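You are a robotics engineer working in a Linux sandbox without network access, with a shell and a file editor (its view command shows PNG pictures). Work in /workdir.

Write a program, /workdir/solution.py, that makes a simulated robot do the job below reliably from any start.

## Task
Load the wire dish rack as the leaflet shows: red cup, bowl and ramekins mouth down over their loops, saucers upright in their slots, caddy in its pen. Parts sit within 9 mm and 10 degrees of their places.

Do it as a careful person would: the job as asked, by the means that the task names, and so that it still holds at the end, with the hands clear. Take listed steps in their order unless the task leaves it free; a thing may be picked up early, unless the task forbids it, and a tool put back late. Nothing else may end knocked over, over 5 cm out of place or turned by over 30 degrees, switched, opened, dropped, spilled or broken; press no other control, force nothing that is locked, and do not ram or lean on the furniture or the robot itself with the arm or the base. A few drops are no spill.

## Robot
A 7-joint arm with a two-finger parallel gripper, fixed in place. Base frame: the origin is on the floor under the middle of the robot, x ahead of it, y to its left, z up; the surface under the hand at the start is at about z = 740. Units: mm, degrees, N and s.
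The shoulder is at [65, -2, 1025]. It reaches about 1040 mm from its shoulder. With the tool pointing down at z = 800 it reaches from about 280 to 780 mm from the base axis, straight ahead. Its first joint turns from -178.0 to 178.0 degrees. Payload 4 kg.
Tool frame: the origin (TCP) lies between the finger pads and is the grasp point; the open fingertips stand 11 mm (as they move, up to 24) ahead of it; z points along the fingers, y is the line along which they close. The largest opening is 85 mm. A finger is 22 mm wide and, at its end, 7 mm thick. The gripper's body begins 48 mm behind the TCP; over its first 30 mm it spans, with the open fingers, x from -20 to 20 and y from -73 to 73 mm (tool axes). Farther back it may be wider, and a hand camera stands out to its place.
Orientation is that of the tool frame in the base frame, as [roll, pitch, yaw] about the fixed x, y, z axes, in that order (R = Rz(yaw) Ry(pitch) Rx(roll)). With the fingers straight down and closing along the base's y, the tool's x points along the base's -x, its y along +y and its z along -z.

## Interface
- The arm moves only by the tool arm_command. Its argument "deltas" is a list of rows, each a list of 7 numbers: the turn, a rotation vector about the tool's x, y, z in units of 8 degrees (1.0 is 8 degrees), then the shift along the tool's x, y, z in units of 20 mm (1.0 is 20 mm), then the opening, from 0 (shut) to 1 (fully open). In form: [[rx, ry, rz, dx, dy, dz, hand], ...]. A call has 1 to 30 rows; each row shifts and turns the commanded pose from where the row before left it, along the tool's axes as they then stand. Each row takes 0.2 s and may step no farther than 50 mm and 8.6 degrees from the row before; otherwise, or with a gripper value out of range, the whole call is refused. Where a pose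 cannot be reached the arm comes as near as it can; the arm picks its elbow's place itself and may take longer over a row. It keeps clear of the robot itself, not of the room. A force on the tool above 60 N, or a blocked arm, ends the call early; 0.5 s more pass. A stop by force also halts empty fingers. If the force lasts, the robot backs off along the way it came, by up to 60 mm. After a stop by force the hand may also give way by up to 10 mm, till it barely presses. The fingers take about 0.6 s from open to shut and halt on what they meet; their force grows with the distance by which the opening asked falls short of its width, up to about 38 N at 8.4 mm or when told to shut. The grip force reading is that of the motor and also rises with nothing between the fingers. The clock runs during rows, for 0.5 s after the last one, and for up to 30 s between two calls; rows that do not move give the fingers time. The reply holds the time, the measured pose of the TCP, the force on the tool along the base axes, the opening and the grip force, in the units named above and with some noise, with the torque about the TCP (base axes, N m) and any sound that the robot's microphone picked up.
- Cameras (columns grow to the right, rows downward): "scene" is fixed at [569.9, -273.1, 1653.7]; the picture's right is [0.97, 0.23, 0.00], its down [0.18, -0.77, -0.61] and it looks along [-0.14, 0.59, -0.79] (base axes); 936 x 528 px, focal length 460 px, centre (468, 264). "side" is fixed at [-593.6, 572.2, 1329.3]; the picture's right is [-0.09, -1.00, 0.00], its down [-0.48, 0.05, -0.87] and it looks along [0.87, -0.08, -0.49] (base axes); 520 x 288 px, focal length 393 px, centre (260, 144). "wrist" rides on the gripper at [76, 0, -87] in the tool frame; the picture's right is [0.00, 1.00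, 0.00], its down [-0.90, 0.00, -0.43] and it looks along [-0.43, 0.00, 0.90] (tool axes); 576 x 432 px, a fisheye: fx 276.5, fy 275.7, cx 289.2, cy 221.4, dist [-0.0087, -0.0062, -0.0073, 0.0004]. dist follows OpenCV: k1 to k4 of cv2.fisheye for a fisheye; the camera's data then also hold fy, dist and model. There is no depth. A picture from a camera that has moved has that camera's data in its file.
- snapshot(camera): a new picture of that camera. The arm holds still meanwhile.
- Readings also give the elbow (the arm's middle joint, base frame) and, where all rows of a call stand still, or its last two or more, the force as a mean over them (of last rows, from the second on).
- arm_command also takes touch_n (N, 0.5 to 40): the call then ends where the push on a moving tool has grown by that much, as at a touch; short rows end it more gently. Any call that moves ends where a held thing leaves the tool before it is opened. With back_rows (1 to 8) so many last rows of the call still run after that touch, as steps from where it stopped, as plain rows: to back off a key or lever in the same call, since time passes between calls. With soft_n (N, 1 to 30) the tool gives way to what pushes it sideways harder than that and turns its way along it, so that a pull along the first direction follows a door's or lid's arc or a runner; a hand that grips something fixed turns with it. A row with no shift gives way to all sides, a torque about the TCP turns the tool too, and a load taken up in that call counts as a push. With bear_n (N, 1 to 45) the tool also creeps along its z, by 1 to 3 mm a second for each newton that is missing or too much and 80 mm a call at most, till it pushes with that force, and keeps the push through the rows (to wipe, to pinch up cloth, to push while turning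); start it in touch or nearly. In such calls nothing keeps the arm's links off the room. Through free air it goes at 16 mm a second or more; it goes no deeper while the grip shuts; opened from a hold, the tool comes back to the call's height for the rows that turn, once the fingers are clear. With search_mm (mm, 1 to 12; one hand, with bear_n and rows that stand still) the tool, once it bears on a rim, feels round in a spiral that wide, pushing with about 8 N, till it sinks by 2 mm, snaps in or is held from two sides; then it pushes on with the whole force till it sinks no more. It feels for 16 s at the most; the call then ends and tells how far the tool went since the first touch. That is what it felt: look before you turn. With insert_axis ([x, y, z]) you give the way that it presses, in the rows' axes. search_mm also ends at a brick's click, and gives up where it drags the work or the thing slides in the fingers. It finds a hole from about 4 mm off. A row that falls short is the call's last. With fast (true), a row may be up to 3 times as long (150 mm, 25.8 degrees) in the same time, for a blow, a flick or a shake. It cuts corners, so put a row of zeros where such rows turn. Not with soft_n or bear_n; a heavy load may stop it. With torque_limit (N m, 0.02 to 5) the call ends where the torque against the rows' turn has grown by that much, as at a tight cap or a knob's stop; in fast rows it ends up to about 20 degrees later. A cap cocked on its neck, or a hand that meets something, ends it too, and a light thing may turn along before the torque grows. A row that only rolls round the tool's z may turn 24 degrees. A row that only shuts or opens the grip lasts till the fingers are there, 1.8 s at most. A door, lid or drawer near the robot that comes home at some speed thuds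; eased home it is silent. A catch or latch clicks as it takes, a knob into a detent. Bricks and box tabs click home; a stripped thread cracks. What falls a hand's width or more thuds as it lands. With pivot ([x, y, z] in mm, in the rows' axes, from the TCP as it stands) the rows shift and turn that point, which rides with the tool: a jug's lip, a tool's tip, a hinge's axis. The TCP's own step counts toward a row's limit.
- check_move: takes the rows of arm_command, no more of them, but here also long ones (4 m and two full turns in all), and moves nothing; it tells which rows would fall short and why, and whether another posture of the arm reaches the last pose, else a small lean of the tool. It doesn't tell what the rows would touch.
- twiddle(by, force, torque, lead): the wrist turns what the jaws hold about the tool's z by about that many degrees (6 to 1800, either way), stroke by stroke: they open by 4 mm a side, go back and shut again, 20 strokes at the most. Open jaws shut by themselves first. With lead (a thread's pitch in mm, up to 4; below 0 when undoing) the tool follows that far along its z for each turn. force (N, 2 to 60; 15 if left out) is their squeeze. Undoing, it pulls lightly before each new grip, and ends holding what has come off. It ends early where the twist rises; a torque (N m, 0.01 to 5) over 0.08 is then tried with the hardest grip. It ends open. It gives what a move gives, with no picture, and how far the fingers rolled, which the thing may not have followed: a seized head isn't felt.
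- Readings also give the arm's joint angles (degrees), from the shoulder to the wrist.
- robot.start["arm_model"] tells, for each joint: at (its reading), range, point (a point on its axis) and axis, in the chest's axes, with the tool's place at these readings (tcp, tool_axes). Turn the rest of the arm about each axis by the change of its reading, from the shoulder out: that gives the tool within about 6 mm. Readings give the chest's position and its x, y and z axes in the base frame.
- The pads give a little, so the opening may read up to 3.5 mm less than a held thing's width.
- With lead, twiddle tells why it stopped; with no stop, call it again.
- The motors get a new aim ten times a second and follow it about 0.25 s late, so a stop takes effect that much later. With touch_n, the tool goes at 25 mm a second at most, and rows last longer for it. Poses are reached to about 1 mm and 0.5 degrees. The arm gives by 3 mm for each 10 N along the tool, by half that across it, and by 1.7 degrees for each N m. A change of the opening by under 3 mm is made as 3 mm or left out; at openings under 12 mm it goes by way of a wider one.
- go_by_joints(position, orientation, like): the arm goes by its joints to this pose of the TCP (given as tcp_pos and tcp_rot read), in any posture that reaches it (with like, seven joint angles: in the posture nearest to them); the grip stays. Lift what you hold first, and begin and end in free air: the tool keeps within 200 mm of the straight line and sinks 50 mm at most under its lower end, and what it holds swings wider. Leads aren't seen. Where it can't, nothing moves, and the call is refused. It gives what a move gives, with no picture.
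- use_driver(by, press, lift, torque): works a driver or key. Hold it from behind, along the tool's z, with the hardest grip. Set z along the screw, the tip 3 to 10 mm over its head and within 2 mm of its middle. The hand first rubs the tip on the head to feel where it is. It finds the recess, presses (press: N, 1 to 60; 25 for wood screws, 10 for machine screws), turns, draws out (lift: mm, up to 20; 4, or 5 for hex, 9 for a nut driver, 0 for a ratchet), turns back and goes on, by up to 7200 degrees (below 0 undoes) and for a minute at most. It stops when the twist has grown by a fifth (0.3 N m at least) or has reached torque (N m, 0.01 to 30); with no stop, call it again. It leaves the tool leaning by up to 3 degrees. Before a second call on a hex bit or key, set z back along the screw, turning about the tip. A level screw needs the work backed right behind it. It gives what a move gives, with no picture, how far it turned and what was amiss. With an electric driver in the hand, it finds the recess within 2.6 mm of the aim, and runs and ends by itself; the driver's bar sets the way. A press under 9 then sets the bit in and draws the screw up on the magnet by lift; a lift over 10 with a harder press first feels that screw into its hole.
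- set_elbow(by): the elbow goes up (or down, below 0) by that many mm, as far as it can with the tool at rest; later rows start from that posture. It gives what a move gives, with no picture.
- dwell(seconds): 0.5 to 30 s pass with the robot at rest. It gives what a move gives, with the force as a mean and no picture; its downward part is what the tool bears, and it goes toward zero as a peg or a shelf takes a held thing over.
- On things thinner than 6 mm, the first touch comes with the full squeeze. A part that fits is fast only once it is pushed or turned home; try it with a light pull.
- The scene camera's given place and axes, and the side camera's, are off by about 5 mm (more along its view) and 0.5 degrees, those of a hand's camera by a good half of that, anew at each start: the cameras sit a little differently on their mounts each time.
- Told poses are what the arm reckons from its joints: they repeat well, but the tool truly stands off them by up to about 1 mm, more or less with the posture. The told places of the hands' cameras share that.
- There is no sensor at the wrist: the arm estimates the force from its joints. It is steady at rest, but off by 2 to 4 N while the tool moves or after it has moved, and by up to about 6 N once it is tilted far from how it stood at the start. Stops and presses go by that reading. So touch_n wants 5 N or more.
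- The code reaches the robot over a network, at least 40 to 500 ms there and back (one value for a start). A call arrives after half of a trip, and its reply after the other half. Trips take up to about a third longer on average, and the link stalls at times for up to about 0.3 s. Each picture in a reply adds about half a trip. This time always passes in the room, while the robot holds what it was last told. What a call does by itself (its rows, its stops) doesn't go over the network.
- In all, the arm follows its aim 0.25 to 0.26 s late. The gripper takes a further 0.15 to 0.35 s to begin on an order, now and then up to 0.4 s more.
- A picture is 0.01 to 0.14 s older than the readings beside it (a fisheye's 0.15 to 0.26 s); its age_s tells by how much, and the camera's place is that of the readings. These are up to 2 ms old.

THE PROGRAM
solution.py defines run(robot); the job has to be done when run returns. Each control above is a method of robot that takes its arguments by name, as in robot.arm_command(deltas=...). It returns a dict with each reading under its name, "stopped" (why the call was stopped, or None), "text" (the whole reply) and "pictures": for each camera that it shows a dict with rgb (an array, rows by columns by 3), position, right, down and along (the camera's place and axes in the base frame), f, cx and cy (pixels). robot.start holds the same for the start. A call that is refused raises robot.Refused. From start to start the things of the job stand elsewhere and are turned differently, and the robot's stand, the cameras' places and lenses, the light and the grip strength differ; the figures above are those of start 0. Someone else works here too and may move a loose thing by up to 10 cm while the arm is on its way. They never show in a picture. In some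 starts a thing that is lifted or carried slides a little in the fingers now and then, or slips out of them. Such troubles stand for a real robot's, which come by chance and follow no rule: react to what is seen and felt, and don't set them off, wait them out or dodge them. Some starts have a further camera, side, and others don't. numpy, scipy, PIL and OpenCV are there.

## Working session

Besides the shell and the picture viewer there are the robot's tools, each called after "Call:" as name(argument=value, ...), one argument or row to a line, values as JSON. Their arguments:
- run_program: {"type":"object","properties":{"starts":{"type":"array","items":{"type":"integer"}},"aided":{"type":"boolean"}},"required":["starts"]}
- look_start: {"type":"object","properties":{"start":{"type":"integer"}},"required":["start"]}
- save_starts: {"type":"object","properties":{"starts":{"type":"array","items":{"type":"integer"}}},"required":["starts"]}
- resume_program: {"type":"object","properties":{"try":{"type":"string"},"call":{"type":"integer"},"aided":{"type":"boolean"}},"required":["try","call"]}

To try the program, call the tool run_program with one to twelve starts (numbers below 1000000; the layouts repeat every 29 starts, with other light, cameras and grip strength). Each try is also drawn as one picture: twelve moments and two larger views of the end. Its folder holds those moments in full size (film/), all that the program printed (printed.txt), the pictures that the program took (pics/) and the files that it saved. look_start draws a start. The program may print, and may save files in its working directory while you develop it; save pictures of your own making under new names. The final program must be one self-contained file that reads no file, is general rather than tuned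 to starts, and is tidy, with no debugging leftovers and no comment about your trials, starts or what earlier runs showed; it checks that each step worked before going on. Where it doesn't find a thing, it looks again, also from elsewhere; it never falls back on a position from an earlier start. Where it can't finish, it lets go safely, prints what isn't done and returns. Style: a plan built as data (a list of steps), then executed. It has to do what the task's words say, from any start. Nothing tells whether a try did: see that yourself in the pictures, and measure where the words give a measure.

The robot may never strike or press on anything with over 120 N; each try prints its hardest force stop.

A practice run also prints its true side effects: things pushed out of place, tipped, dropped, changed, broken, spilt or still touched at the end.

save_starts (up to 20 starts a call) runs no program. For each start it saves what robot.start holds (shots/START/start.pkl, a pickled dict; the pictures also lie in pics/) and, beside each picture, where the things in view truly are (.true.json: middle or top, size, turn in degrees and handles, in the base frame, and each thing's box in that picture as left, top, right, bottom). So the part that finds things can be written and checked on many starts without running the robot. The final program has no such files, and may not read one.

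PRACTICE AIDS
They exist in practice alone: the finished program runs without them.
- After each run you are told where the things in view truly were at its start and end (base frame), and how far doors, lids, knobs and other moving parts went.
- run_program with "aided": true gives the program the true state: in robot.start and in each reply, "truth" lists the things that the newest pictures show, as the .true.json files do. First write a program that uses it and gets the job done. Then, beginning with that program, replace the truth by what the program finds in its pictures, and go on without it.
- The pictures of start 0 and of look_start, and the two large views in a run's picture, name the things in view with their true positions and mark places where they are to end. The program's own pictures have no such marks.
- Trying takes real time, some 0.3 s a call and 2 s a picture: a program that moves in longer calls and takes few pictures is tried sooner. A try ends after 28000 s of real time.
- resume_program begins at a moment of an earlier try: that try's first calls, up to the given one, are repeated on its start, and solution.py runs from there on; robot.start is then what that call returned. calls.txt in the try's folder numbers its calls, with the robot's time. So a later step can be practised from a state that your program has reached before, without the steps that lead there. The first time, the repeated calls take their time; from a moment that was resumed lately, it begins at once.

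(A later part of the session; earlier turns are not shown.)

```bash
cd /workdir; cat src/10_geometry.py src/20_shapes.py src/30_view.py
```

```text
import copy
import itertools
import math
from dataclasses import dataclass, field

import cv2
import numpy as np
from scipy.sparse import csr_matrix
from scipy.sparse.csgraph import dijkstra
from scipy.spatial.transform import Rotation

# ---------------------------------------------------------------- geometry

X, Y, Z = np.eye(3)


def unit(v):
    v = np.asarray(v, float)
    return v / (np.linalg.norm(v, axis=-1, keepdims=True) + 1e-12)


def pose(R=None, p=(0, 0, 0)):
    T = np.eye(4)
    if R is not None:
        T[:3, :3] = R
    T[:3, 3] = p
    return T


def shift(x, y, z):
    return pose(None, (x, y, z))


def raised(T, mm):
    return shift(0, 0, mm) @ T


def turn(axis, degrees):
    return pose(Rotation.from_rotvec(unit(axis) * math.radians(degrees)).as_matrix())


def inverse(T):
    return pose(T[:3, :3].T, -T[:3, :3].T @ T[:3, 3])


def apply(T, points):
    """Points (n, 3) carried by one pose or by a stack of poses."""
    return points @ np.swapaxes(T[..., :3, :3], -1, -2) + T[..., None, :3, 3]


def angle(a, b):
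    return math.degrees(math.acos(np.clip(unit(a) @ unit(b), -1, 1)))


def heading(v):
    return math.degrees(math.atan2(v[1], v[0]))


def swing(a, b):
    """The shortest turn that takes direction a to direction b."""
    axis = np.cross(a, b)
    if np.linalg.norm(axis) < 1e-9:
        axis = np.cross(a, X if abs(unit(a)[0]) < 0.9 else Y)
    return turn(axis, angle(a, b))


def rotvec(A, B):
    """The turn from pose A to pose B, in A's axes (radians)."""
    return Rotation.from_matrix(A[:3, :3].T @ B[:3, :3]).as_rotvec()


def between(A, B, mm, degrees, fewest=1):
    """Poses from A (left out) to B in even steps no longer than the given ones."""
    w, d = rotvec(A, B), B[:3, 3] - A[:3, 3]
    n = max(1, fewest, math.ceil(np.linalg.norm(d) / mm), math.ceil(math.degrees(np.linalg.norm(w)) / degrees))
    s = np.arange(1, n + 1)[:, None] / n
    out = np.tile(np.eye(4), (n, 1, 1))
    out[:, :3, :3] = A[:3, :3] @ Rotation.from_rotvec(s * w).as_matrix()
    out[:, :3, 3] = A[:3, 3] + s * d
    return out


def corners(lo, hi):
    return np.array([[x, y, z] for x in (lo[0], hi[0]) for y in (lo[1], hi[1]) for z in (lo[2], hi[2])], float)


def tool_pose(reading):
    return pose(Rotation.from_euler('xyz', reading['tcp_rot'], degrees=True).as_matrix(), reading['tcp_pos'])


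# ---------------------------------------------------------------- shapes (mm)

TABLE_Z = 740.0
TABLE_HALF = np.array([600.0, 350.0])


def circle(radius, count):
    t = np.arange(count) * 2 * np.pi / count
    return radius * np.c_[np.cos(t), np.sin(t)]


def join(across, along):
    """The distance to a body from the distances to its side and to its ends; below 0 inside."""
    return np.hypot(np.maximum(across, 0), np.maximum(along, 0)) + np.minimum(np.maximum(across, along), 0)


class Lathe:
    """A round dish: the origin is the middle of its base, z points to its mouth."""

    colour, marks = 'red', []

    def __init__(self, name, profile):
        self.name = name
        self.profile = np.array(profile, float)
        self.radius, self.height = self.profile.max(0)
        outline = np.vstack([[0, 0], self.profile, [0, self.height]])
        sides = np.diff(outline, axis=0)
        normals = unit(sides[:, ::-1] * [1, -1])
        wall, rings = [], []
        for k in range(1, len(sides)):
            count = round(np.linalg.norm(sides[k]) / 3) if k < len(sides) - 1 else 0
            wall += [[*(outline[k] + sides[k] * (i + 0.5) / count), *normals[k]] for i in range(count)]
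            if sides[k - 1, 0] * sides[k, 1] > sides[k - 1, 1] * sides[k, 0]:
                steps = np.linspace(0, 2 * np.pi, int(outline[k, 0] * 2), endpoint=False)
                rings += [[*outline[k], *normals[k - 1], *normals[k], t] for t in steps]
        self.wall, self.rings = np.array(wall), np.array(rings)
        self.hull = self.ring_points(np.unique(np.r_[self.profile[:, 1], np.arange(0, self.height, 12)]), 24, 0)
        self.core = self.ring_points(np.linspace(3, self.height - 3, 5), 8, 4)
        self.lies = {'up': np.eye(4), 'down': turn(Y, 180)}
        if self.height > self.radius:
            self.lies['side'] = turn(Y, -heading(self.profile[-2] - self.profile[1]))

    def radius_at(self, h):
        return np.interp(h, self.profile[:, 1], self.profile[:, 0])

    def ring_points(self, heights, count, inset):
        return np.vstack([np.c_[circle(self.radius_at(h) - inset, count), np.full(count, h)] for h in heights])

    def distance(self, P):
        """About how far points (own axes) lie outside the filled dish; below 0 inside."""
        across = (np.hypot(P[..., 0], P[..., 1]) - self.radius_at(P[..., 2])) * 0.9
        return join(across, np.maximum(-P[..., 2], P[..., 2] - self.height))

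    def contour(self, eye):
        """Points of the outline as seen from the eye, and their outward normals (own axes)."""
        def spin(r, h, t):
            return np.c_[r * np.cos(t), r * np.sin(t), h]

        r, h, nr, nh = self.wall.T
        c = (r - nh * (eye[2] - h) / nr) / (math.hypot(*eye[:2]) + 1e-9)
        r, h, nr, nh = np.tile(self.wall[abs(c) < 1], (2, 1)).T
        t = np.arccos(c[abs(c) < 1])
        t = math.atan2(eye[1], eye[0]) + np.r_[t, -t]
        P, N = spin(r, h, t), spin(nr, nh, t)
        r, h, ar, ah, br, bh, t = self.rings.T
        Q, A, B = spin(r, h, t), spin(ar, ah, t), spin(br, bh, t)
        a, b = ((eye - Q) * A).sum(1), ((eye - Q) * B).sum(1)
        P = np.vstack([P, Q[a * b < 0]])
        N = np.vstack([N, unit(A * abs(b)[:, None] + B * abs(a)[:, None])[a * b < 0]])
        rays = (P + N)[:, None] + unit(P - eye)[:, None] * np.linspace(-130, 130, 53)[:, None]
        clear = self.distance(rays).min(1) > -0.5
        return P[clear], N[clear]


def rounded_box(half, radius, z):
    """The corners of a level outline that is a rectangle with rounded corners."""
    t = np.radians([90 * k + a for k in range(4) for a in (0, 30, 60, 90)])
    signs = np.repeat([[1, 1], [-1, 1], [-1, -1], [1, -1]], 4, axis=0)
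    return np.c_[signs * np.subtract(half, radius) + radius * np.c_[np.cos(t), np.sin(t)], np.full(16, z)]


def dotted(a, b):
    return np.linspace(a, b, 2 * max(1, round(math.dist(a, b) / 2.5)) + 1)[1::2]


class Patches:
    """The borders of dark patches in one face of the caddy; they run anticlockwise as seen from outside."""

    colour = 'dark'

    def __init__(self, outlines, face, keep=lambda p: True):
        rows = np.array([[*p, *unit(b - a)] for outline in outlines for a, b in zip(outline, np.roll(outline, -1, axis=0))
                         for p in dotted(a, b) if keep(p)])
        self.points, self.tangents, self.face = rows[:, :3], rows[:, 3:], face

    def contour(self, eye):
        seen = unit(eye - self.points) @ self.face > 0.25
        return self.points[seen], unit(np.cross(self.tangents, eye - self.points))[seen]


class Crate:
    """The caddy: a tapered box, long along y, with a tab across its middle and dark slots on its long sides."""

    name, colour = 'caddy', 'slate'
    rim, height, tab, radius = 74.5, 98.0, 25.0, 57.0

    def __init__(self):
        low, high = rounded_box((25.7, 47), 5, 0), rounded_box((28, 50.2), 5, self.rim)
        sides = unit(np.cross(np.roll(low, -1, axis=0) - low, high - low))
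        edges = []
        for k in range(len(low)):
            for a, b, normals in ((low[k - 1], low[k], (-Z, sides[k - 1])), (high[k - 1], high[k], (Z, sides[k - 1])),
                                  (low[k], high[k], (sides[k - 1], sides[k]))):
                edges += [[*p, *normals[0], *normals[1]] for p in dotted(a, b)]
        self.edges = np.array(edges)
        slots = np.array([[(25.7 + (z + dz) / 32, y + dy, z + dz) for dy, dz in ((-3, 0), (3, 0), (3, 19.6), (-3, 19.6))]
                          for y in np.arange(-3.5, 4) * 10.75 for z in (14.4, 40)])
        self.marks = [Patches([rounded_box((25, 47.2), 4, self.rim)], Z, lambda p: abs(p[1]) > 7),
                      Patches(slots, X), Patches(slots * [-1, -1, 1], -X)]
        self.lies = {'up': np.eye(4), 'side': turn(Y, -88.2), 'end': turn(X, 87.5), 'down': turn(X, 155)}
        self.hull = np.vstack([low, high, self.edges[::9, :3], corners((-self.tab, -2, 90), (self.tab, 2, self.height))])
        self.core = np.array([[x, y, z] for x in (-20, 20) for y in (-40, -14, 14, 40) for z in (6, 36, 66)]
                             + [[x, 0, z] for x in (-12, 0, 12) for z in (84, 92)], float)

    def distance(self, P):
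        return np.minimum(box_distance(P, (-28, -50, 0), (28, 50, self.rim)),
                          box_distance(P, (-self.tab, -2, 0), (self.tab, 2, self.height)))

    def contour(self, eye):
        P, A, B = self.edges[:, :3], self.edges[:, 3:6], self.edges[:, 6:]
        a, b = ((eye - P) * A).sum(1), ((eye - P) * B).sum(1)
        return P[a * b < 0], unit(A * abs(b)[:, None] + B * abs(a)[:, None])[a * b < 0]


def box_distance(P, lo, hi):
    d = np.maximum(np.subtract(lo, P), P - np.asarray(hi))
    return np.linalg.norm(np.maximum(d, 0), axis=-1) + np.minimum(d.max(-1), 0)


class Rack:
    """The rack: x runs from the cup's end to the caddy's, y toward the slots, z up from the table."""

    name, colour, marks = 'rack', 'wire', []
    floor, rim, height = 12.0, 42.0, 84.0
    dividers = (-32.0, 1.6, 33.1, 66.8)
    loops = ((-103, -48, 46, 37.5, 25.5), (-125, 73, 82, 19, 15.5), (25, -75, 33.5, 15.3, 12), (115, -75, 33.5, 15.3, 12))
    blocks = [((-183, -128, 0), (183, 128, 12)),
              ((-183, -128, 0), (183, -122, 45)), ((-183, 122, 0), (183, 128, 45)),
              ((-183, -128, 0), (-177, 128, 45)), ((177, -128, 0), (183, 128, 45)),
              ((-34, -13, 0), (69, 117, 82)), ((99, -4, 0), (167, 108, 38))]
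    blocks += [((x - r, y - r, 0), (x + r, y + r, z + 2)) for x, y, z, r, _ in loops]
    hull = corners((-183, -128, 0), (183, 128, height))

    def __init__(self, *groups):
        """Only the named groups of wires are looked for in pictures."""
        wires = [('floor', (14 * k, -110, 10), (14 * k, 110, 10), 1.8) for k in range(-12, 13)]
        wires += [('floor', (-170, y, 6.5), (170, y, 6.5), 1.8) for y in (-69, -23, 23, 69)]
        wires += [('rim', (-168, y, self.rim), (168, y, self.rim), 3) for y in (-125, 125)]
        wires += [('rim', (x, -112, self.rim), (x, 112, self.rim), 3) for x in (-180, 180)]
        wires += [('fittings', (x, 0, 80), (x, 104, 80), 2) for x in self.dividers]
        wires += [('fittings', (x, 8, 35.5), (x, 98, 35.5), 2) for x in (101.3, 164.6)]
        wires += [('fittings', (108, y, 35.5), (158, y, 35.5), 2) for y in (-1.7, 106)]
        for x, y, z, _, r in self.loops:
            wires += [('fittings', (x - r + 3, y - s * (r - 3), z), (x + r - 3, y + s * (r - 3), z), 2) for s in (-1, 1)]
        rows = np.array([[*p, *unit(np.subtract(b, a)), radius] for group, a, b, radius in wires if group in groups
                         for p in np.linspace(a, b, int(math.dist(a, b) / (12 if group == 'floor' else 4)))])
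        self.points, self.tangents, self.radii = rows[:, :3], rows[:, 3:6], rows[:, 6]

    def distance(self, P):
        return np.min([box_distance(P, lo, hi) for lo, hi in self.blocks], axis=0)

    def contour(self, eye):
        return self.points, unit(np.cross(self.tangents, self.points - eye))


class Prism:
    """An upright convex prism that is only to be kept clear of; its broad side toward the robot may lean back."""

    name = 'obstacle'

    def __init__(self, points, low, high, lean=0.0):
        outline = cv2.convexHull(np.asarray(points, np.float32))[:, 0].astype(float)
        sides = (np.roll(outline, -1, axis=0) - outline)[:, ::-1] * [1, -1]
        self.normals = np.vstack([unit(sides), circle(1, 16)])
        self.limits = (outline @ self.normals.T).max(0)
        self.leans = lean * np.maximum(0, self.normals @ unit(sides[(sides @ outline.mean(0)).argmin()]))
        self.low, self.high = low, high
        self.hull = np.array([[*p, z] for p in outline for z in (low, high)])

    def distance(self, P):
        up = np.clip(P[..., 2:], self.low, self.high) - self.low
        across = ((P[..., :2] @ self.normals.T - self.limits + up * self.leans) / np.hypot(1, self.leans)).max(-1)
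        return join(across, np.maximum(self.low - P[..., 2], P[..., 2] - self.high))


@dataclass(eq=False)
class Thing:
    shape: object
    T: np.ndarray

    @property
    def middle(self):
        return apply(self.T, np.array([[0, 0, self.shape.height / 2]]))[0]


def resting(shape, lie):
    """A shape's pose as it rests, turned as given, with its middle over the origin."""
    return shift(*(-lie[:2, 2] * shape.height / 2), -apply(lie, shape.hull)[:, 2].min()) @ lie


SAUCER = Lathe('saucer', [(24, 0), (26, 3), (41, 7), (51.5, 15.5), (55, 22), (56.8, 24), (56.5, 26)])
CUP = Lathe('cup', [(27.9, 0), (30.2, 2.1), (31.7, 12), (32.9, 50), (35.6, 141), (36.1, 146)])
BOWL = Lathe('bowl', [(26.9, 0), (29.4, 2.5), (30.3, 12), (33.3, 22), (36.9, 33), (56.3, 75), (63.3, 86.4), (63.7, 89)])
RAMEKIN = Lathe('ramekin', [(24.4, 0), (25.9, 2.5), (26.5, 10), (28.1, 33), (29, 38), (29, 42)])
CADDY = Crate()
RACK, RACK_TOP = Rack('floor', 'rim', 'fittings'), Rack('rim', 'fittings')
RACK_RIM, RACK_FITTINGS = Rack('rim'), Rack('fittings')
MAST = np.array([-55.0, 180.0])
STAND = [Thing(Prism(MAST + circle(radius, 16), low, high), np.eye(4)) for radius, low, high in ((28, 700, 1400), (85, 1400, 1600))]


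def finger_lead(opening):
    """How much farther the fingertips stand out at this opening than when fully open."""
    return math.sqrt(57.15 ** 2 - (opening / 2 - 4.9) ** 2) - 43.0


def hand_balls(opening):
    """The hand and wrist as balls (x, y, z, radius) in the tool's axes."""
    y, z, shut = opening / 2, finger_lead(opening), 1 - opening / 85
    finger = [(x, y + 3.5, z + k, 3.5) for x in (-7.5, 0, 7.5) for k in (7.5, -1, -10, -20)]
    finger += [(x, y + k, z + 10, 1) for x in (-9.5, 9.5) for k in (1, 6)]
    finger += [(0, y + 7, z + k, 7.5) for k in (-1, -10, -20)]
    finger += [(x, y + k, z - 34, 9) for x in (-6, 6) for k in (8, 22)]
    finger += [(x, *p, 8) for x in (-12, 12) for p in np.linspace((y + 8, z - 35), (13, -76), 4)[:3]]
    knuckle = (63 - 10 * shut ** 2, -85 + 21 * shut)
    finger += [(x, *p, 9.5) for x in (-5, 5) for p in np.linspace((y + 23, z - 38), knuckle, 4)[1:]]
    finger = np.array(finger)
    body = [(0, k, -64, 17) for k in (-11, 11)] + [(0, k, -80, 20) for k in (-22, 0, 22)]
    body += [(26 * math.cos(t), 26 * math.sin(t), -110, 12) for t in np.arange(8) * math.pi / 4]
    body += [(77, 0, -98, 19), (48, 0, -113, 8)] + [(x, k, -150, 14) for x in (48, 63) for k in (-33, -11, 11, 33)]
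    body += [(-41, k, h, 13) for k in (-6, 6) for h in (-91, -107)]
    body += [(0, 0, h, 39) for h in (-135, -165, -200, -235)] + [(0, 0, h, 52) for h in (-275, -310)]
    return np.vstack([finger, finger * [1, -1, 1, 1], body])


# ---------------------------------------------------------------- pictures

class Camera:
    """What is learnt about one camera: how it really sits on its mount, and its colours."""

    def __init__(self):
        self.mount, self.slack = np.eye(4), 6.0
        self.tones = np.array([[-0.43, -1.0], [-0.1, -0.15]])

    def learn_tones(self, rgb):
        """Follows the tints of wood and of grey things (logs of g/r and b/r)."""
        p = rgb[::3, ::3].reshape(-1, 3)
        p = np.log(p[(p.sum(1) > 130) & (p.max(1) < 245)] + 1)
        tint, tones = p[:, 1:] - p[:, :1], self.tones.copy()
        for reach in (0.45, 0.3, 0.2, 0.15):
            far = np.linalg.norm((tint - tones[:, None]) * np.array([[[1.6, 0.7]], [[1.3, 1.0]]]), axis=2)
            near = [(far[k] < reach) & (far[k] < far[1 - k]) for k in (0, 1)]
            if min(n.sum() for n in near) < 600:
                return
            tones = np.array([np.median(tint[n], axis=0) for n in near])
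        self.tones = tones


class View:
    """One picture with its camera's geometry and the colour maps that the fits use."""

    def __init__(self, picture, camera, robot_balls):
        self.camera = camera
        axes = np.array([picture['right'], picture['down'], picture['along']], float).T
        self.told = pose(Rotation.from_matrix(axes).as_matrix(), picture['position'])
        self.focal = np.array([picture['f'], picture.get('fy', picture['f'])])
        self.bend = picture['dist'] if picture.get('model') == 'fisheye' else None
        self.centre = np.array([picture['cx'], picture['cy']]) - 0.5
        self.raw = np.asarray(picture['rgb'])
        rgb = cv2.GaussianBlur(self.raw[..., :3].astype(np.float32), (0, 0), 0.7)
        camera.learn_tones(rgb)
        wood, grey = np.exp(np.c_[[0, 0], camera.tones]).astype(np.float32)
        r, g, b = (rgb / grey).transpose(2, 0, 1)
        wood = wood / grey
        k = (wood[1] - wood[2]) / (1 - wood[2])
        self.rose = k * r + (1 - k) * b - g
        self.red = np.where(r > b, self.rose / (r + 10), 0).astype(np.float32)
        self.wood = np.where(self.red < 0.06, (g - b) / (r + 10) / (wood[1] - wood[2]), 0).astype(np.float32)
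        self.blue = np.ascontiguousarray(b)
        self.level = float(np.median(r[self.wood > 0.6])) if (self.wood > 0.6).any() else 110.0
        self.slate = 1 - np.clip(np.max([self.wood, self.red / 0.15, (b / self.level - 0.95) / 0.4], axis=0), 0, 1)
        self.inside = {'red': (self.red > 0.07).astype(np.float32), 'slate': (self.slate > 0.5).astype(np.float32)}
        self.lens = np.ones(r.shape, np.float32)
        if self.bend is not None:
            v, u = np.indices(r.shape)
            self.lens[np.hypot(u - self.centre[0], v - self.centre[1]) > r.shape[1] * 0.485] = 0
        self.balls = robot_balls
        self.open = self.without([]).open

    @property
    def eye(self):
        return (self.told @ self.camera.mount)[:3, 3]

    def project(self, P):
        T = self.told @ self.camera.mount
        d = (P - T[:3, 3]) @ T[:3, :3]
        if self.bend is None:
            return self.centre + self.focal * d[..., :2] / np.maximum(d[..., 2:], 1e-3)
        r = np.hypot(d[..., :1], d[..., 1:2]) + 1e-9
        t = np.minimum(np.arctan2(r, d[..., 2:]), 1.4)
        k, t2 = self.bend, t * t
        return self.centre + self.focal * d[..., :2] / r * t * (1 + t2 * (k[0] + t2 * (k[1] + t2 * (k[2] + t2 * k[3]))))

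    def without(self, things):
        """The same view, with the places where the robot and these things show counted as hidden."""
        view = copy.copy(self)
        view.open = self.lens.copy()
        far = np.linalg.norm(self.balls[:, :3] - self.eye, axis=1)
        for (u, v), radius, d in zip(self.project(self.balls[:, :3]), self.balls[:, 3], far):
            if d > 2.5 * radius and max(abs(u), abs(v)) < 3000:
                cv2.circle(view.open, (round(u), round(v)), round(self.focal[0] * (radius + self.camera.slack) / d + 1), 0, -1)
        for thing in things:
            P = apply(thing.T, thing.shape.hull)
            P = P[unit(P - self.eye) @ self.told[:3, 2] > -0.2]
            if len(P):
                outline = cv2.convexHull(np.clip(self.project(P), -3000, 3000).round().astype(np.int32))
                cv2.fillConvexPoly(view.open, outline, 0)
                cv2.polylines(view.open, [outline], True, 0, 4)
        return view

    @staticmethod
    def read(image, uv):
        flat = np.clip(uv, -9, 9000).reshape(-1, 2).astype(np.float32)
        pad = np.zeros((-len(flat) % 1000, 2), np.float32)
        if not len(flat):
            return np.zeros(uv.shape[:-1], np.float32)
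        values = cv2.remap(image, np.vstack([flat, pad]).reshape(-1, 1000, 2), None, cv2.INTER_LINEAR)
        return values.ravel()[:len(flat)].reshape(uv.shape[:-1])

    def offsets(self, shape, P, N, reach):
        """Along each normal, how far the edge or wire is seen from its point; which were found, which could be."""
        uv = self.project(P)
        way = self.project(P + N) - uv
        scale = np.linalg.norm(way, axis=1) + 1e-9
        span = max(2.0, min(40.0, round(reach * float(np.median(scale)))))
        steps = np.arange(-span, span + 0.1, 0.5)

        def along(image, extra):
            t = steps + np.reshape(extra, (-1, 1))
            return self.read(image, uv[:, None] + (way / scale[:, None])[:, None] * t[..., None])

        if shape.colour == 'wire':
            w = shape.radii * scale
            left, right = along(self.blue, -w - 1.5), along(self.blue, w + 1.5)
            score = (along(self.blue, -w / 2) + along(self.blue, w / 2)) / 2 - (np.maximum(left, right) + (left + right) / 2) / 2
            good = score > 0.1 * self.level
        elif shape.colour == 'red':
            score = along(self.rose, -1.2) - along(self.rose, 1.2)
            inner, outer = along(self.red, -2.5), along(self.red, 2.5)
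            good = (inner > 0.07) & (outer < 0.075) & (inner - outer > 0.05)
        elif shape.colour == 'dark':
            inner, outer = along(self.blue, -1.5), along(self.blue, 1.5)
            score = (outer - inner) / (outer + inner + 0.2 * self.level)
            good = (score > 0.04) & (inner < 0.8 * self.level) & (outer < 1.2 * self.level)
        else:
            score = along(self.slate, -1.2) - along(self.slate, 1.2)
            inner = np.minimum(along(self.slate, -2.5), along(self.slate, -4.5))
            good = (inner > 0.45) & (inner - along(self.slate, 2) > 0.3)
        free = along(self.open, 2) > 0.99
        score = np.where(good & free, np.maximum(score, 1e-6), 0)
        k = np.clip((score * (1 - 0.5 * (steps / span) ** 2)).argmax(1), 1, len(steps) - 2)
        rows = np.arange(len(k))
        for _ in range(2):
            k = np.clip(k + np.argmax([score[rows, k - 1], score[rows, k], score[rows, k + 1]], axis=0) - 1, 1, len(steps) - 2)
        a, b, c = score[rows, k - 1], score[rows, k], score[rows, k + 1]
        found = (b > 0) & (b >= a) & (b >= c)
        fine = np.where((a > 0) & (c > 0), (c - a) / (2 * np.maximum(2 * b - a - c, 1e-6)), 0)
        return (steps[k] + 0.5 * np.clip(fine, -0.5, 0.5)) / scale, found, free[:, len(steps) // 2], scale


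def nudge(T, twist, about):
    """T shifted and turned by a twist given in the axes of, and about, another pose."""
    return about @ pose(Rotation.from_rotvec(twist[3:]).as_matrix(), twist[:3]) @ inverse(about) @ T


def pulls(shape, T, view, reach):
    """Outline points and normals, how far out the view shows them, and how much each counts."""
    P, N = shape.contour(apply(inverse(T), view.eye[None])[0])
    P, N = apply(T, P), N @ T[:3, :3].T
    if not len(P):
        return P, N, np.zeros(0), np.zeros(0), np.zeros(3)
    off, found, free, scale = view.offsets(shape, P, N, reach)
    noise = 0.4 + 0.5 / scale
    weight = found / noise ** 2 / (1 + (off / np.maximum(noise, reach / 3)) ** 2) ** 2 * min(1, 60 / len(P))
    return P, N, off, weight, np.array([(found & free & (abs(off) < 2.2 * noise)).sum(), free.sum(), len(P)])


def levers(P, N, frame):
    """How far points move along their normals for a twist in the axes of a frame."""
    return np.hstack([N @ frame[:3, :3], np.cross(P - frame[:3, 3], N) @ frame[:3, :3]])


@dataclass
class Fit:
    T: np.ndarray
    support: float
    visible: float
    merit: float


def fit(shape, T, views, doubt, about=None, reaches=(12, 8, 5, 3, 2, 2)):
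    """Moves a shape till its outline or wires lie on what the views show.

    doubt tells how far it may be off (mm and radians) along and about the axes of `about`.
    Support is the share of the visible outline, or of the marks alone, that was found; merit also grows with their length.
    """
    about = pose(None, Thing(shape, T).middle) if about is None else about
    stiff = 1 / np.maximum(doubt, 1e-6) ** 2
    start, state = T, np.zeros(6)
    for reach in reaches:
        H, g, counts = np.diag(stiff), -stiff * state, np.zeros((2, 3))
        for view, aspect in itertools.product(views, [shape] + shape.marks * (reach <= 5)):
            P, N, off, weight, count = pulls(aspect, T, view, reach)
            J = levers(P, N, about @ shift(*state[:3]))
            H, g = H + J.T @ (J * weight[:, None]), g + J.T @ (weight * off)
            counts[int(aspect is not shape)] += count
        state = state + np.linalg.solve(H, g)
        T = nudge(start, state, about)
    found, seen, whole = counts.sum(0)
    support = max(found / max(seen, 1), counts[1, 0] / max(counts[1, 1], 100))
    return Fit(T, support, seen / max(whole, 1), support * seen ** 0.15)


def refit(shape, T, views, doubt, about=None):
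    """The best of fits that begin ever farther round T; the search ends at one that is well borne out."""
    about = pose(None, Thing(shape, T).middle) if about is None else about
    best = fit(shape, T, views, doubt, about, (4, 3, 2, 2))
    steps = [row for row in np.diag(doubt) if row[:3].sum() > 3 or row[3:].sum() > 0.1]
    for twist in [np.zeros(6)] + [k * step for k in (1, -1, 2.2, -2.2) for step in steps]:
        if best.support > 0.88 or best.visible < 0.1:
            break
        other = fit(shape, nudge(T, twist, about), views, doubt, about)
        if other.support > best.support + 0.05 and other.visible > 0.7 * best.visible:
            best = other
    return best


def calibrate(things, views, reaches):
    """Corrects the camera's mount, and the places of things on the table, till the views agree."""
    camera = views[0].camera
    doubts = [[3, 3, 6, 0.006, 0.006, 0.006]] + [[20, 20, 0.3, 0, 0, 0.1 * (t.shape.colour != 'red')] for t in things]
    stiff = 1 / np.maximum(np.ravel(doubts), 1e-6) ** 2
    for reach in reaches:
        state = np.r_[camera.mount[:3, 3], rotvec(np.eye(4), camera.mount), np.zeros(6 * len(things))]
        state[8::6] = [thing.T[2, 3] - TABLE_Z for thing in things]
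        H, g = np.diag(stiff), -stiff * state
        for k, thing in enumerate(things):
            for view in views:
                P, N, off, weight, _ = pulls(thing.shape, thing.T, view, reach)
                J = np.zeros((len(P), len(state)))
                J[:, :6] = -levers(P, N, view.told @ camera.mount)
                J[:, 6 * k + 6:6 * k + 12] = levers(P, N, pose(None, thing.T[:3, 3]))
                H, g = H + J.T @ (J * weight[:, None]), g + J.T @ (weight * off)
        step = np.linalg.solve(H, g).reshape(-1, 6)
        camera.mount = camera.mount @ nudge(np.eye(4), step[0], np.eye(4))
        for thing, twist in zip(things, step[1:]):
            thing.T = nudge(thing.T, twist, pose(None, thing.T[:3, 3]))
```

```bash
cd /workdir; cat src/40_chain.py src/50_plan.py src/60_arm.py
```

```text
# ---------------------------------------------------------------- the arm's kinematics

class Chain:
    """Forward and inverse kinematics, for stacks of postures (radians)."""

    def __init__(self, start):
        model = start['arm_model']
        chest = pose(np.array(start['chest axes']).T, start['chest position'])
        self.at = np.radians(model['at'])
        self.low, self.high = np.radians(model['range']).T
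        self.low[[3, 5]] = np.radians([12, 0])
        self.axes = unit(np.array(model['axis']) @ chest[:3, :3].T)
        self.points = apply(chest, np.array(model['point'], float))
        self.tool = tool_pose(start)
        self.skew = np.cross(self.axes[:, None, :], -np.eye(3))
        self.hub = np.array([*self.points[0, :2], self.points[1, 2]])

    def forward(self, q):
        """The tool's poses, and each joint's axis and point."""
        n = len(q)
        R, p = np.tile(np.eye(3), (n, 1, 1)), np.zeros((n, 3))
        axes, points = np.empty((n, 7, 3)), np.empty((n, 7, 3))
        sin, cos = np.sin(q - self.at)[..., None, None], np.cos(q - self.at)[..., None, None]
        for j, K in enumerate(self.skew):
            axes[:, j], points[:, j] = R @ self.axes[j], R @ self.points[j] + p
            R = R @ (np.eye(3) + sin[:, j] * K + (1 - cos[:, j]) * (K @ K))
            p = points[:, j] - R @ self.points[j]
        T = np.tile(np.eye(4), (n, 1, 1))
        T[:, :3, :3], T[:, :3, 3] = R @ self.tool[:3, :3], R @ self.tool[:3, 3] + p
        return T, axes, points

    def solve(self, q, goal, rounds):
        """The postures next to q that reach the goal poses, and by how much they miss (mm)."""
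        for k in range(rounds + 1):
            T, axes, points = self.forward(q)
            w = Rotation.from_matrix(goal[..., :3, :3] @ np.swapaxes(T[:, :3, :3], 1, 2)).as_rotvec()
            error = np.hstack([(goal[..., :3, 3] - T[:, :3, 3]) / 300, w])
            if k == rounds:
                return q, np.linalg.norm(error, axis=1) * 300
            J = np.concatenate([np.cross(axes, T[:, None, :3, 3] - points) / 300, axes], axis=2)
            step = (J @ np.linalg.solve(np.swapaxes(J, 1, 2) @ J + 4e-4 * np.eye(6), error[..., None]))[..., 0]
            q = q + step / np.maximum(1, abs(step).max(1, keepdims=True) / 0.5)

    def postures(self, T, swivel):
        """Postures for tool poses, with the elbow swung out of the upright plane by swivel (radians)."""
        upper, fore = np.linalg.norm(self.points[[3, 5]] - self.points[[1, 3]], axis=1)
        wrist = self.wrist(T) - self.hub
        d = np.linalg.norm(wrist, axis=1, keepdims=True)
        u = wrist / d
        v = unit(Z - u * u[:, 2:])
        cos = np.clip((upper ** 2 + d ** 2 - fore ** 2) / (2 * upper * d), -1, 1)
        arm = cos * u + np.sqrt(1 - cos ** 2) * (np.cos(swivel)[:, None] * v + np.sin(swivel)[:, None] * np.cross(u, v))
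        q = np.zeros((len(T), 7))
        q[:, 0], q[:, 1] = np.arctan2(arm[:, 1], arm[:, 0]), np.arccos(arm[:, 2])
        f = Rotation.from_euler('ZY', q[:, :2]).inv().apply(unit(wrist - upper * arm))
        q[:, 2], q[:, 3] = -np.arctan2(f[:, 1], f[:, 0]), np.arccos(np.clip(f[:, 2], -1, 1))
        R = (Rotation.from_euler('ZY', q[:, :2]) * Rotation.from_euler('ZY', q[:, 2:4] * [-1, 1])).inv().as_matrix()
        R = R @ T[:, :3, :3] * [-1, -1, 1]
        q[:, 4], q[:, 5] = -np.arctan2(R[:, 1, 2], R[:, 0, 2]), np.arccos(np.clip(R[:, 2, 2], -1, 1))
        q[:, 6] = -np.arctan2(R[:, 2, 1], -R[:, 2, 0])
        return self.solve(q, T, 3)

    def wrist(self, T):
        return T[..., :3, 3] - T[..., :3, 2] * np.linalg.norm(self.tool[:3, 3] - self.points[5])

    def room(self, q):
        """Degrees left to the nearest joint limit; a straight elbow or wrist counts as one."""
        return np.degrees(np.minimum(q - self.low, self.high - q).min(-1))

    @staticmethod
    def link_balls(points):
        """The upper arm and the forearm as balls."""
        s = np.linspace(0, 1, 9)[1:, None]
        centres = np.concatenate([points[:, None, a] + s * (points[:, None, b] - points[:, None, a]) for a, b in ((1, 3), (3, 5))], axis=1)
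        return np.concatenate([centres, np.full(centres.shape[:2] + (1,), 55.0)], axis=2)

# ---------------------------------------------------------------- motion planning

class Trouble(Exception):
    """A move or a check went wrong."""


def carried(T, balls):
    return np.concatenate([apply(T, balls[:, :3]), np.broadcast_to(balls[:, 3:], T.shape[:-2] + (len(balls), 1))], axis=-1)


def load_balls(shape, grip):
    """A held thing as balls in the tool's axes; grip is the tool's pose in the thing's axes."""
    return np.c_[apply(inverse(grip), shape.hull), np.ones(len(shape.hull))]


def bottom(balls):
    """How far the lowest of the balls is over the table."""
    return (balls[..., 2] - balls[..., 3]).min() - TABLE_Z


def gaps(balls, things, cap=50.0):
    """How far each ball is from the nearest thing, up to cap."""
    flat = balls.reshape(-1, 4)
    out = np.full(len(flat), cap)
    for thing in things:
        hull = apply(thing.T, thing.shape.hull)
        near = np.flatnonzero(flat[:, 2] - flat[:, 3] < hull[:, 2].max() + cap)
        for k in (0, 1):
            c, r = flat[near, k], flat[near, 3] + cap
            near = near[(c + r > hull[:, k].min()) & (c - r < hull[:, k].max())]
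        out[near] = np.minimum(out[near], thing.shape.distance(apply(inverse(thing.T), flat[near, :3])) - flat[near, 3])
    return out.reshape(balls.shape[:-1])


@dataclass
class Option:
    """One way to do something at any of several sites.

    The path lists straight moves as (tool pose in the site's axes, how far it is raised from there).
    """

    path: list
    opening: float
    sites: np.ndarray
    costs: object = 0.0
    extra: np.ndarray = field(default_factory=lambda: np.zeros((0, 4)))

    def sampled(self):
        poses, lifts = [self.path[0][0][None]], [[self.path[0][1]]]
        for (A, a), (B, b) in zip(self.path, self.path[1:]):
            steps = between(A, B, 20, 10, math.ceil(abs(b - a) / 20))
            poses.append(steps)
            lifts.append(np.linspace(a, b, len(steps) + 1)[1:])
        return np.concatenate(poses), np.concatenate(lifts)


@dataclass
class Choice:
    cost: float
    option: Option
    site: np.ndarray
    q: np.ndarray


class Planner:
    """Ranks options by how clear they keep of things and of the joints' limits."""

    LEAST, WANTED = 4.0, 20.0

    def __init__(self, chain):
        self.chain = chain
        self.body = STAND + [Thing(Prism(chain.hub[:2] + circle(60, 16), 700, chain.hub[2] + 55), np.eye(4))]

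    def rank(self, options, things, q_now, enough=250):
        """The workable pairs of option and site, the best first."""
        found = []
        for option in options:
            path, lifts = option.sampled()
            wrists = apply(option.sites, self.chain.wrist(path)) + lifts[:, None] * Z
            reach = np.linalg.norm(wrists - self.chain.hub, axis=2)
            costs = option.costs + np.maximum(0, 330 - reach.min(1)) / 60 + np.maximum(0, reach.max(1) - 660) / 50
            order = np.argsort(costs)
            order = order[((reach.min(1) > 255) & (reach.max(1) < 728))[order]]
            hand = hand_balls(option.opening)
            swept, rise = carried(path, hand).reshape(-1, 4), np.repeat(lifts, len(hand))
            cells = np.round(np.c_[swept[:, :3], rise] / np.maximum(2, swept[:, 3:] / 3))
            some = np.unique(np.c_[cells, swept[:, 3]], axis=0, return_index=True)[1]
            swept, rise, kept = swept[some], rise[some], []
            for k in range(0, len(order), 120):
                some = order[k:k + 120]
                some = some[gaps(carried(option.sites[some], option.extra), things).min(1, initial=50) >= self.LEAST]
                balls = carried(option.sites[some], swept)
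                balls[..., 2] += rise
                gap = gaps(balls, things + self.body, self.WANTED).min(1)
                good = (gap >= self.LEAST) & ((balls[..., 2] - balls[..., 3]).min(1) > TABLE_Z + 1)
                if good.any():
                    tight = 4 * (1 - gap[good] / self.WANTED) ** 2
                    kept += self.track(option, some[good], costs[some[good]] + tight, things, q_now)
                if len(kept) > enough:
                    break
            found += kept
        return sorted(found, key=lambda choice: choice.cost)

    def track(self, option, some, costs, things, q_now):
        """Follows the path at each site from several postures; returns those that get through."""
        swivels = np.radians([0, 25, -25] if len(some) > 20 else [0, 20, -20, 45, -45])
        sites, swivel = np.repeat(option.sites[some], len(swivels), axis=0), np.tile(swivels, len(some))
        goals = [raised(sites @ T, lift) for T, lift in zip(*option.sampled())]
        first, miss = self.chain.postures(goals[0], swivel)
        q, room, gap = first, np.full(len(first), 180.0), np.full(len(first), 40.0)
        for goal in goals:
            q, off = self.chain.solve(q, goal, 2)
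            miss, room = np.maximum(miss, off), np.minimum(room, self.chain.room(q))
            gap = np.minimum(gap, gaps(self.chain.link_balls(self.chain.forward(q)[2]), things + STAND).min(1))
        costs = (np.repeat(costs, len(swivels)) + 4 * np.maximum(0, 1 - room / 25) ** 2 + abs(swivel)
                 + 0.35 * abs(first - q_now).max(1) + (40 - gap) / 15)
        return [Choice(costs[k], option, sites[k], first[k]) for k in np.flatnonzero((miss < 2) & (room > 4) & (gap > 12))]


class Router:
    """Finds routes by the joints for one hand, with its load, among things.

    risk(tool poses, their height over the table) tells how much a route should shun each pose.
    """

    SIDES, LEVELS = np.arange(-180.0, 181, 30), np.arange(28.0, 440, 27)
    WANTED = 35.0

    def __init__(self, planner, hand, things, risk):
        self.chain, self.things, self.body, self.risk = planner.chain, things, planner.body, risk
        self.hand = hand[np.unique(np.c_[np.round(hand[:, :3] / 11), hand[:, 3] > 20], axis=0, return_index=True)[1]]

    def weigh(self, q):
        """For each posture: the TCP's place, the gap to whatever is nearest, and the toll for a mm of the way."""
        T, _, points = self.chain.forward(q)
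        balls = carried(T, self.hand)
        low = (balls[..., 2] - balls[..., 3]).min(1) - TABLE_Z
        gap = np.min([gaps(balls, self.things + self.body, self.WANTED).min(1), low + 8,
                      gaps(self.chain.link_balls(points), self.things + STAND, self.WANTED).min(1)], axis=0)
        tight = np.minimum(gap, np.maximum(8, 2 * self.chain.room(q)))
        return T[:, :3, 3], gap, 1 + ((self.WANTED - tight) / 8) ** 2 + 300 * (gap < 8) + self.risk(T, low)

    @staticmethod
    def length(p0, q0, p1, q1):
        return np.linalg.norm(p1 - p0, axis=-1) + 120 * abs(q1 - q0).max(-1) + 1e-3

    def lattice(self, q0, q1):
        """Postures by stage of the way, distance from the base and level."""
        p = self.chain.forward(np.array([q0, q1]))[0][:, :3, 3] - self.chain.hub
        radii, bearings = np.hypot(p[:, 0], p[:, 1]), np.unwrap(np.arctan2(p[:, 1], p[:, 0]))
        count = 2 + int(max(np.hypot(np.ptp(radii), radii.mean() * np.ptp(bearings)) / 32, abs(q1 - q0).max() / 0.16))
        q = np.linspace(q0, q1, count)
        T = self.chain.forward(q)[0]
        balls = carried(T, self.hand)
        floor = T[:, 2, 3] - (balls[..., 2] - balls[..., 3]).min(1) + TABLE_Z
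        r, t = np.linspace(*radii, count)[:, None, None] + self.SIDES[:, None], np.linspace(*bearings, count)[:, None, None]
        goals = np.tile(T[:, None, None], (1, len(self.SIDES), len(self.LEVELS), 1, 1))
        goals[..., 0, 3], goals[..., 1, 3] = self.chain.hub[0] + r * np.cos(t), self.chain.hub[1] + r * np.sin(t)
        goals[..., 2, 3] = floor[:, None, None] + self.LEVELS
        q = self.chain.solve(np.repeat(q, goals[0].size // 16, axis=0), goals.reshape(-1, 4, 4), 5)[0]
        return np.clip(q, self.chain.low + 0.08, self.chain.high - 0.08), goals.shape[:3]

    def cheapest(self, q0, q1):
        """The postures of the cheapest way through the lattice."""
        q, shape = self.lattice(q0, q1)
        p, _, toll = self.weigh(q)
        index = np.arange(len(q)).reshape(shape)
        padded = np.pad(index, 1, constant_values=-1)
        steps = [step for step in itertools.product((0, -1), (-1, 0, 1), (-1, 0, 1)) if any(step)]
        b = np.concatenate([np.roll(padded, step, (0, 1, 2))[1:-1, 1:-1, 1:-1].ravel() for step in steps])
        a, b = np.tile(index.ravel(), len(steps))[b >= 0], b[b >= 0]
        graph = csr_matrix((self.length(p[a], q[a], p[b], q[b]) * (toll[a] + toll[b]), (a, b)), (len(q), len(q)))
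        first, last = (stage[abs(q[stage] - end).sum(1).argmin()]
                       for stage, end in ((index[0, len(self.SIDES) // 2], q0), (index[-1, len(self.SIDES) // 2], q1)))
        before, way = dijkstra(graph, indices=first, return_predecessors=True)[1], [last]
        while way[-1] != first:
            way.append(before[way[-1]])
        return np.vstack([q0, q[way[::-1]], q1])

    def leg(self, q0, q1):
        """A plain joint move's cost and its least gap; one that strays far from its straight line has no gap."""
        q = np.linspace(q0, q1, 3 + int(abs(q1 - q0).max() / 0.03))
        p, gap, toll = self.weigh(q)
        strays = np.linalg.norm(p - np.linspace(p[0], p[-1], len(p)), axis=1).max() > 150 or p[:, 2].min() < p[[0, -1], 2].min() - 30
        return self.length(p[:-1], q[:-1], p[1:], q[1:]) @ (toll[:-1] + toll[1:]) / 2, -np.inf if strays else gap.min()

    def route(self, q0, q1):
        """The few postures to go through from q0 to q1, or None."""
        way = self.cheapest(q0, q1)
        costs, clearances = np.array([self.leg(a, b) for a, b in zip(way, way[1:])]).T
        if clearances.min() < min(6, *self.weigh(way[[0, -1]])[1]) - 2:
            return None
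        at, stops = 0, []
        while at < len(way) - 1:
            for to in range(len(way) - 1, at, -1):
                cost, gap = self.leg(way[at], way[to])
                if cost < 1.04 * costs[at:to].sum() + 60 and gap >= min(25, clearances[at:to].min() - 2):
                    break
            at = to
            stops.append(way[to])
        return stops

# ---------------------------------------------------------------- the robot

class Arm:
    """The robot's controls in terms of poses, with its last readings and its cameras."""

    def __init__(self, robot):
        self.robot = robot
        self.chain = Chain(robot.start)
        self.cameras = {name: Camera() for name in robot.start['pictures']}
        self.asked = 1.0
        self.note(robot.start)

    def note(self, reply):
        self.T, self.q = tool_pose(reply), np.radians(reply['joint angles'])
        self.opening, self.force = reply['gripper_width'], np.array(reply['ft_force'])
        return reply['stopped']

    def order(self, control, **arguments):
        """Gives a move; returns why it ended early, or None."""
        try:
            return self.note(control(**arguments))
        except self.robot.Refused as refusal:
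            return f'the robot refused a move: {refusal}'

    def view(self, name, picture):
        balls = carried(self.T, hand_balls(np.clip(self.opening, 0, 85)))
        if name != 'wrist':
            points = self.chain.forward(self.q[None])[2]
            links = [np.linspace(points[0, a], points[0, b], 10) for a, b in ((1, 3), (3, 5))]
            links.append(np.linspace([*self.chain.hub[:2], TABLE_Z], self.chain.hub, 8))
            mast = [(*MAST, z, 32 if z < 1400 else 70) for z in range(720, 1520, 30)]
            balls = np.vstack([balls, mast, np.c_[np.vstack(links), np.full(28, 56.0)]])
        return View(picture, self.cameras[name], balls)

    def look(self, name='wrist'):
        return self.view(name, self.robot.snapshot(camera=name)['pictures'][name])

    def travel(self, q):
        """Goes to a posture by the joints; returns why that ended early, or None."""
        T = self.chain.forward(q[None])[0][0]
        return self.order(self.robot.go_by_joints, position=T[:3, 3].tolist(), like=np.degrees(q).tolist(),
                          orientation=Rotation.from_matrix(T[:3, :3]).as_euler('xyz', degrees=True).tolist())

    def move(self, *poses, mm=30.0, degrees=6.0, opening=None, **limits):
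        """Straight moves through the poses; returns why they ended early, or None."""
        if opening is not None:
            self.asked = float(np.clip(opening / 85, 0, 1))
        rows, last = [], self.T
        for goal in poses:
            for T in between(last, goal, mm, degrees):
                step = np.r_[np.degrees(rotvec(last, T)) / 8, (inverse(last) @ T)[:3, 3] / 20, self.asked]
                rows.append(step.tolist())
                last = T
        for k in range(0, len(rows), 30):
            stopped = self.order(self.robot.arm_command, deltas=rows[k:k + 30], **limits)
            if stopped:
                return stopped
        if np.linalg.norm(self.T[:3, 3] - last[:3, 3]) > 8 or np.linalg.norm(rotvec(self.T, last)) > 0.07:
            return 'the arm fell short of the pose'
        return None

    def fingers(self, *openings):
        """Sets the opening, through several in turn if given."""
        rows = [[0.0] * 6 + [float(np.clip(w / 85, 0, 1))] for w in openings]
        self.asked = rows[-1][6]
        self.order(self.robot.arm_command, deltas=rows + rows[-1:])
```

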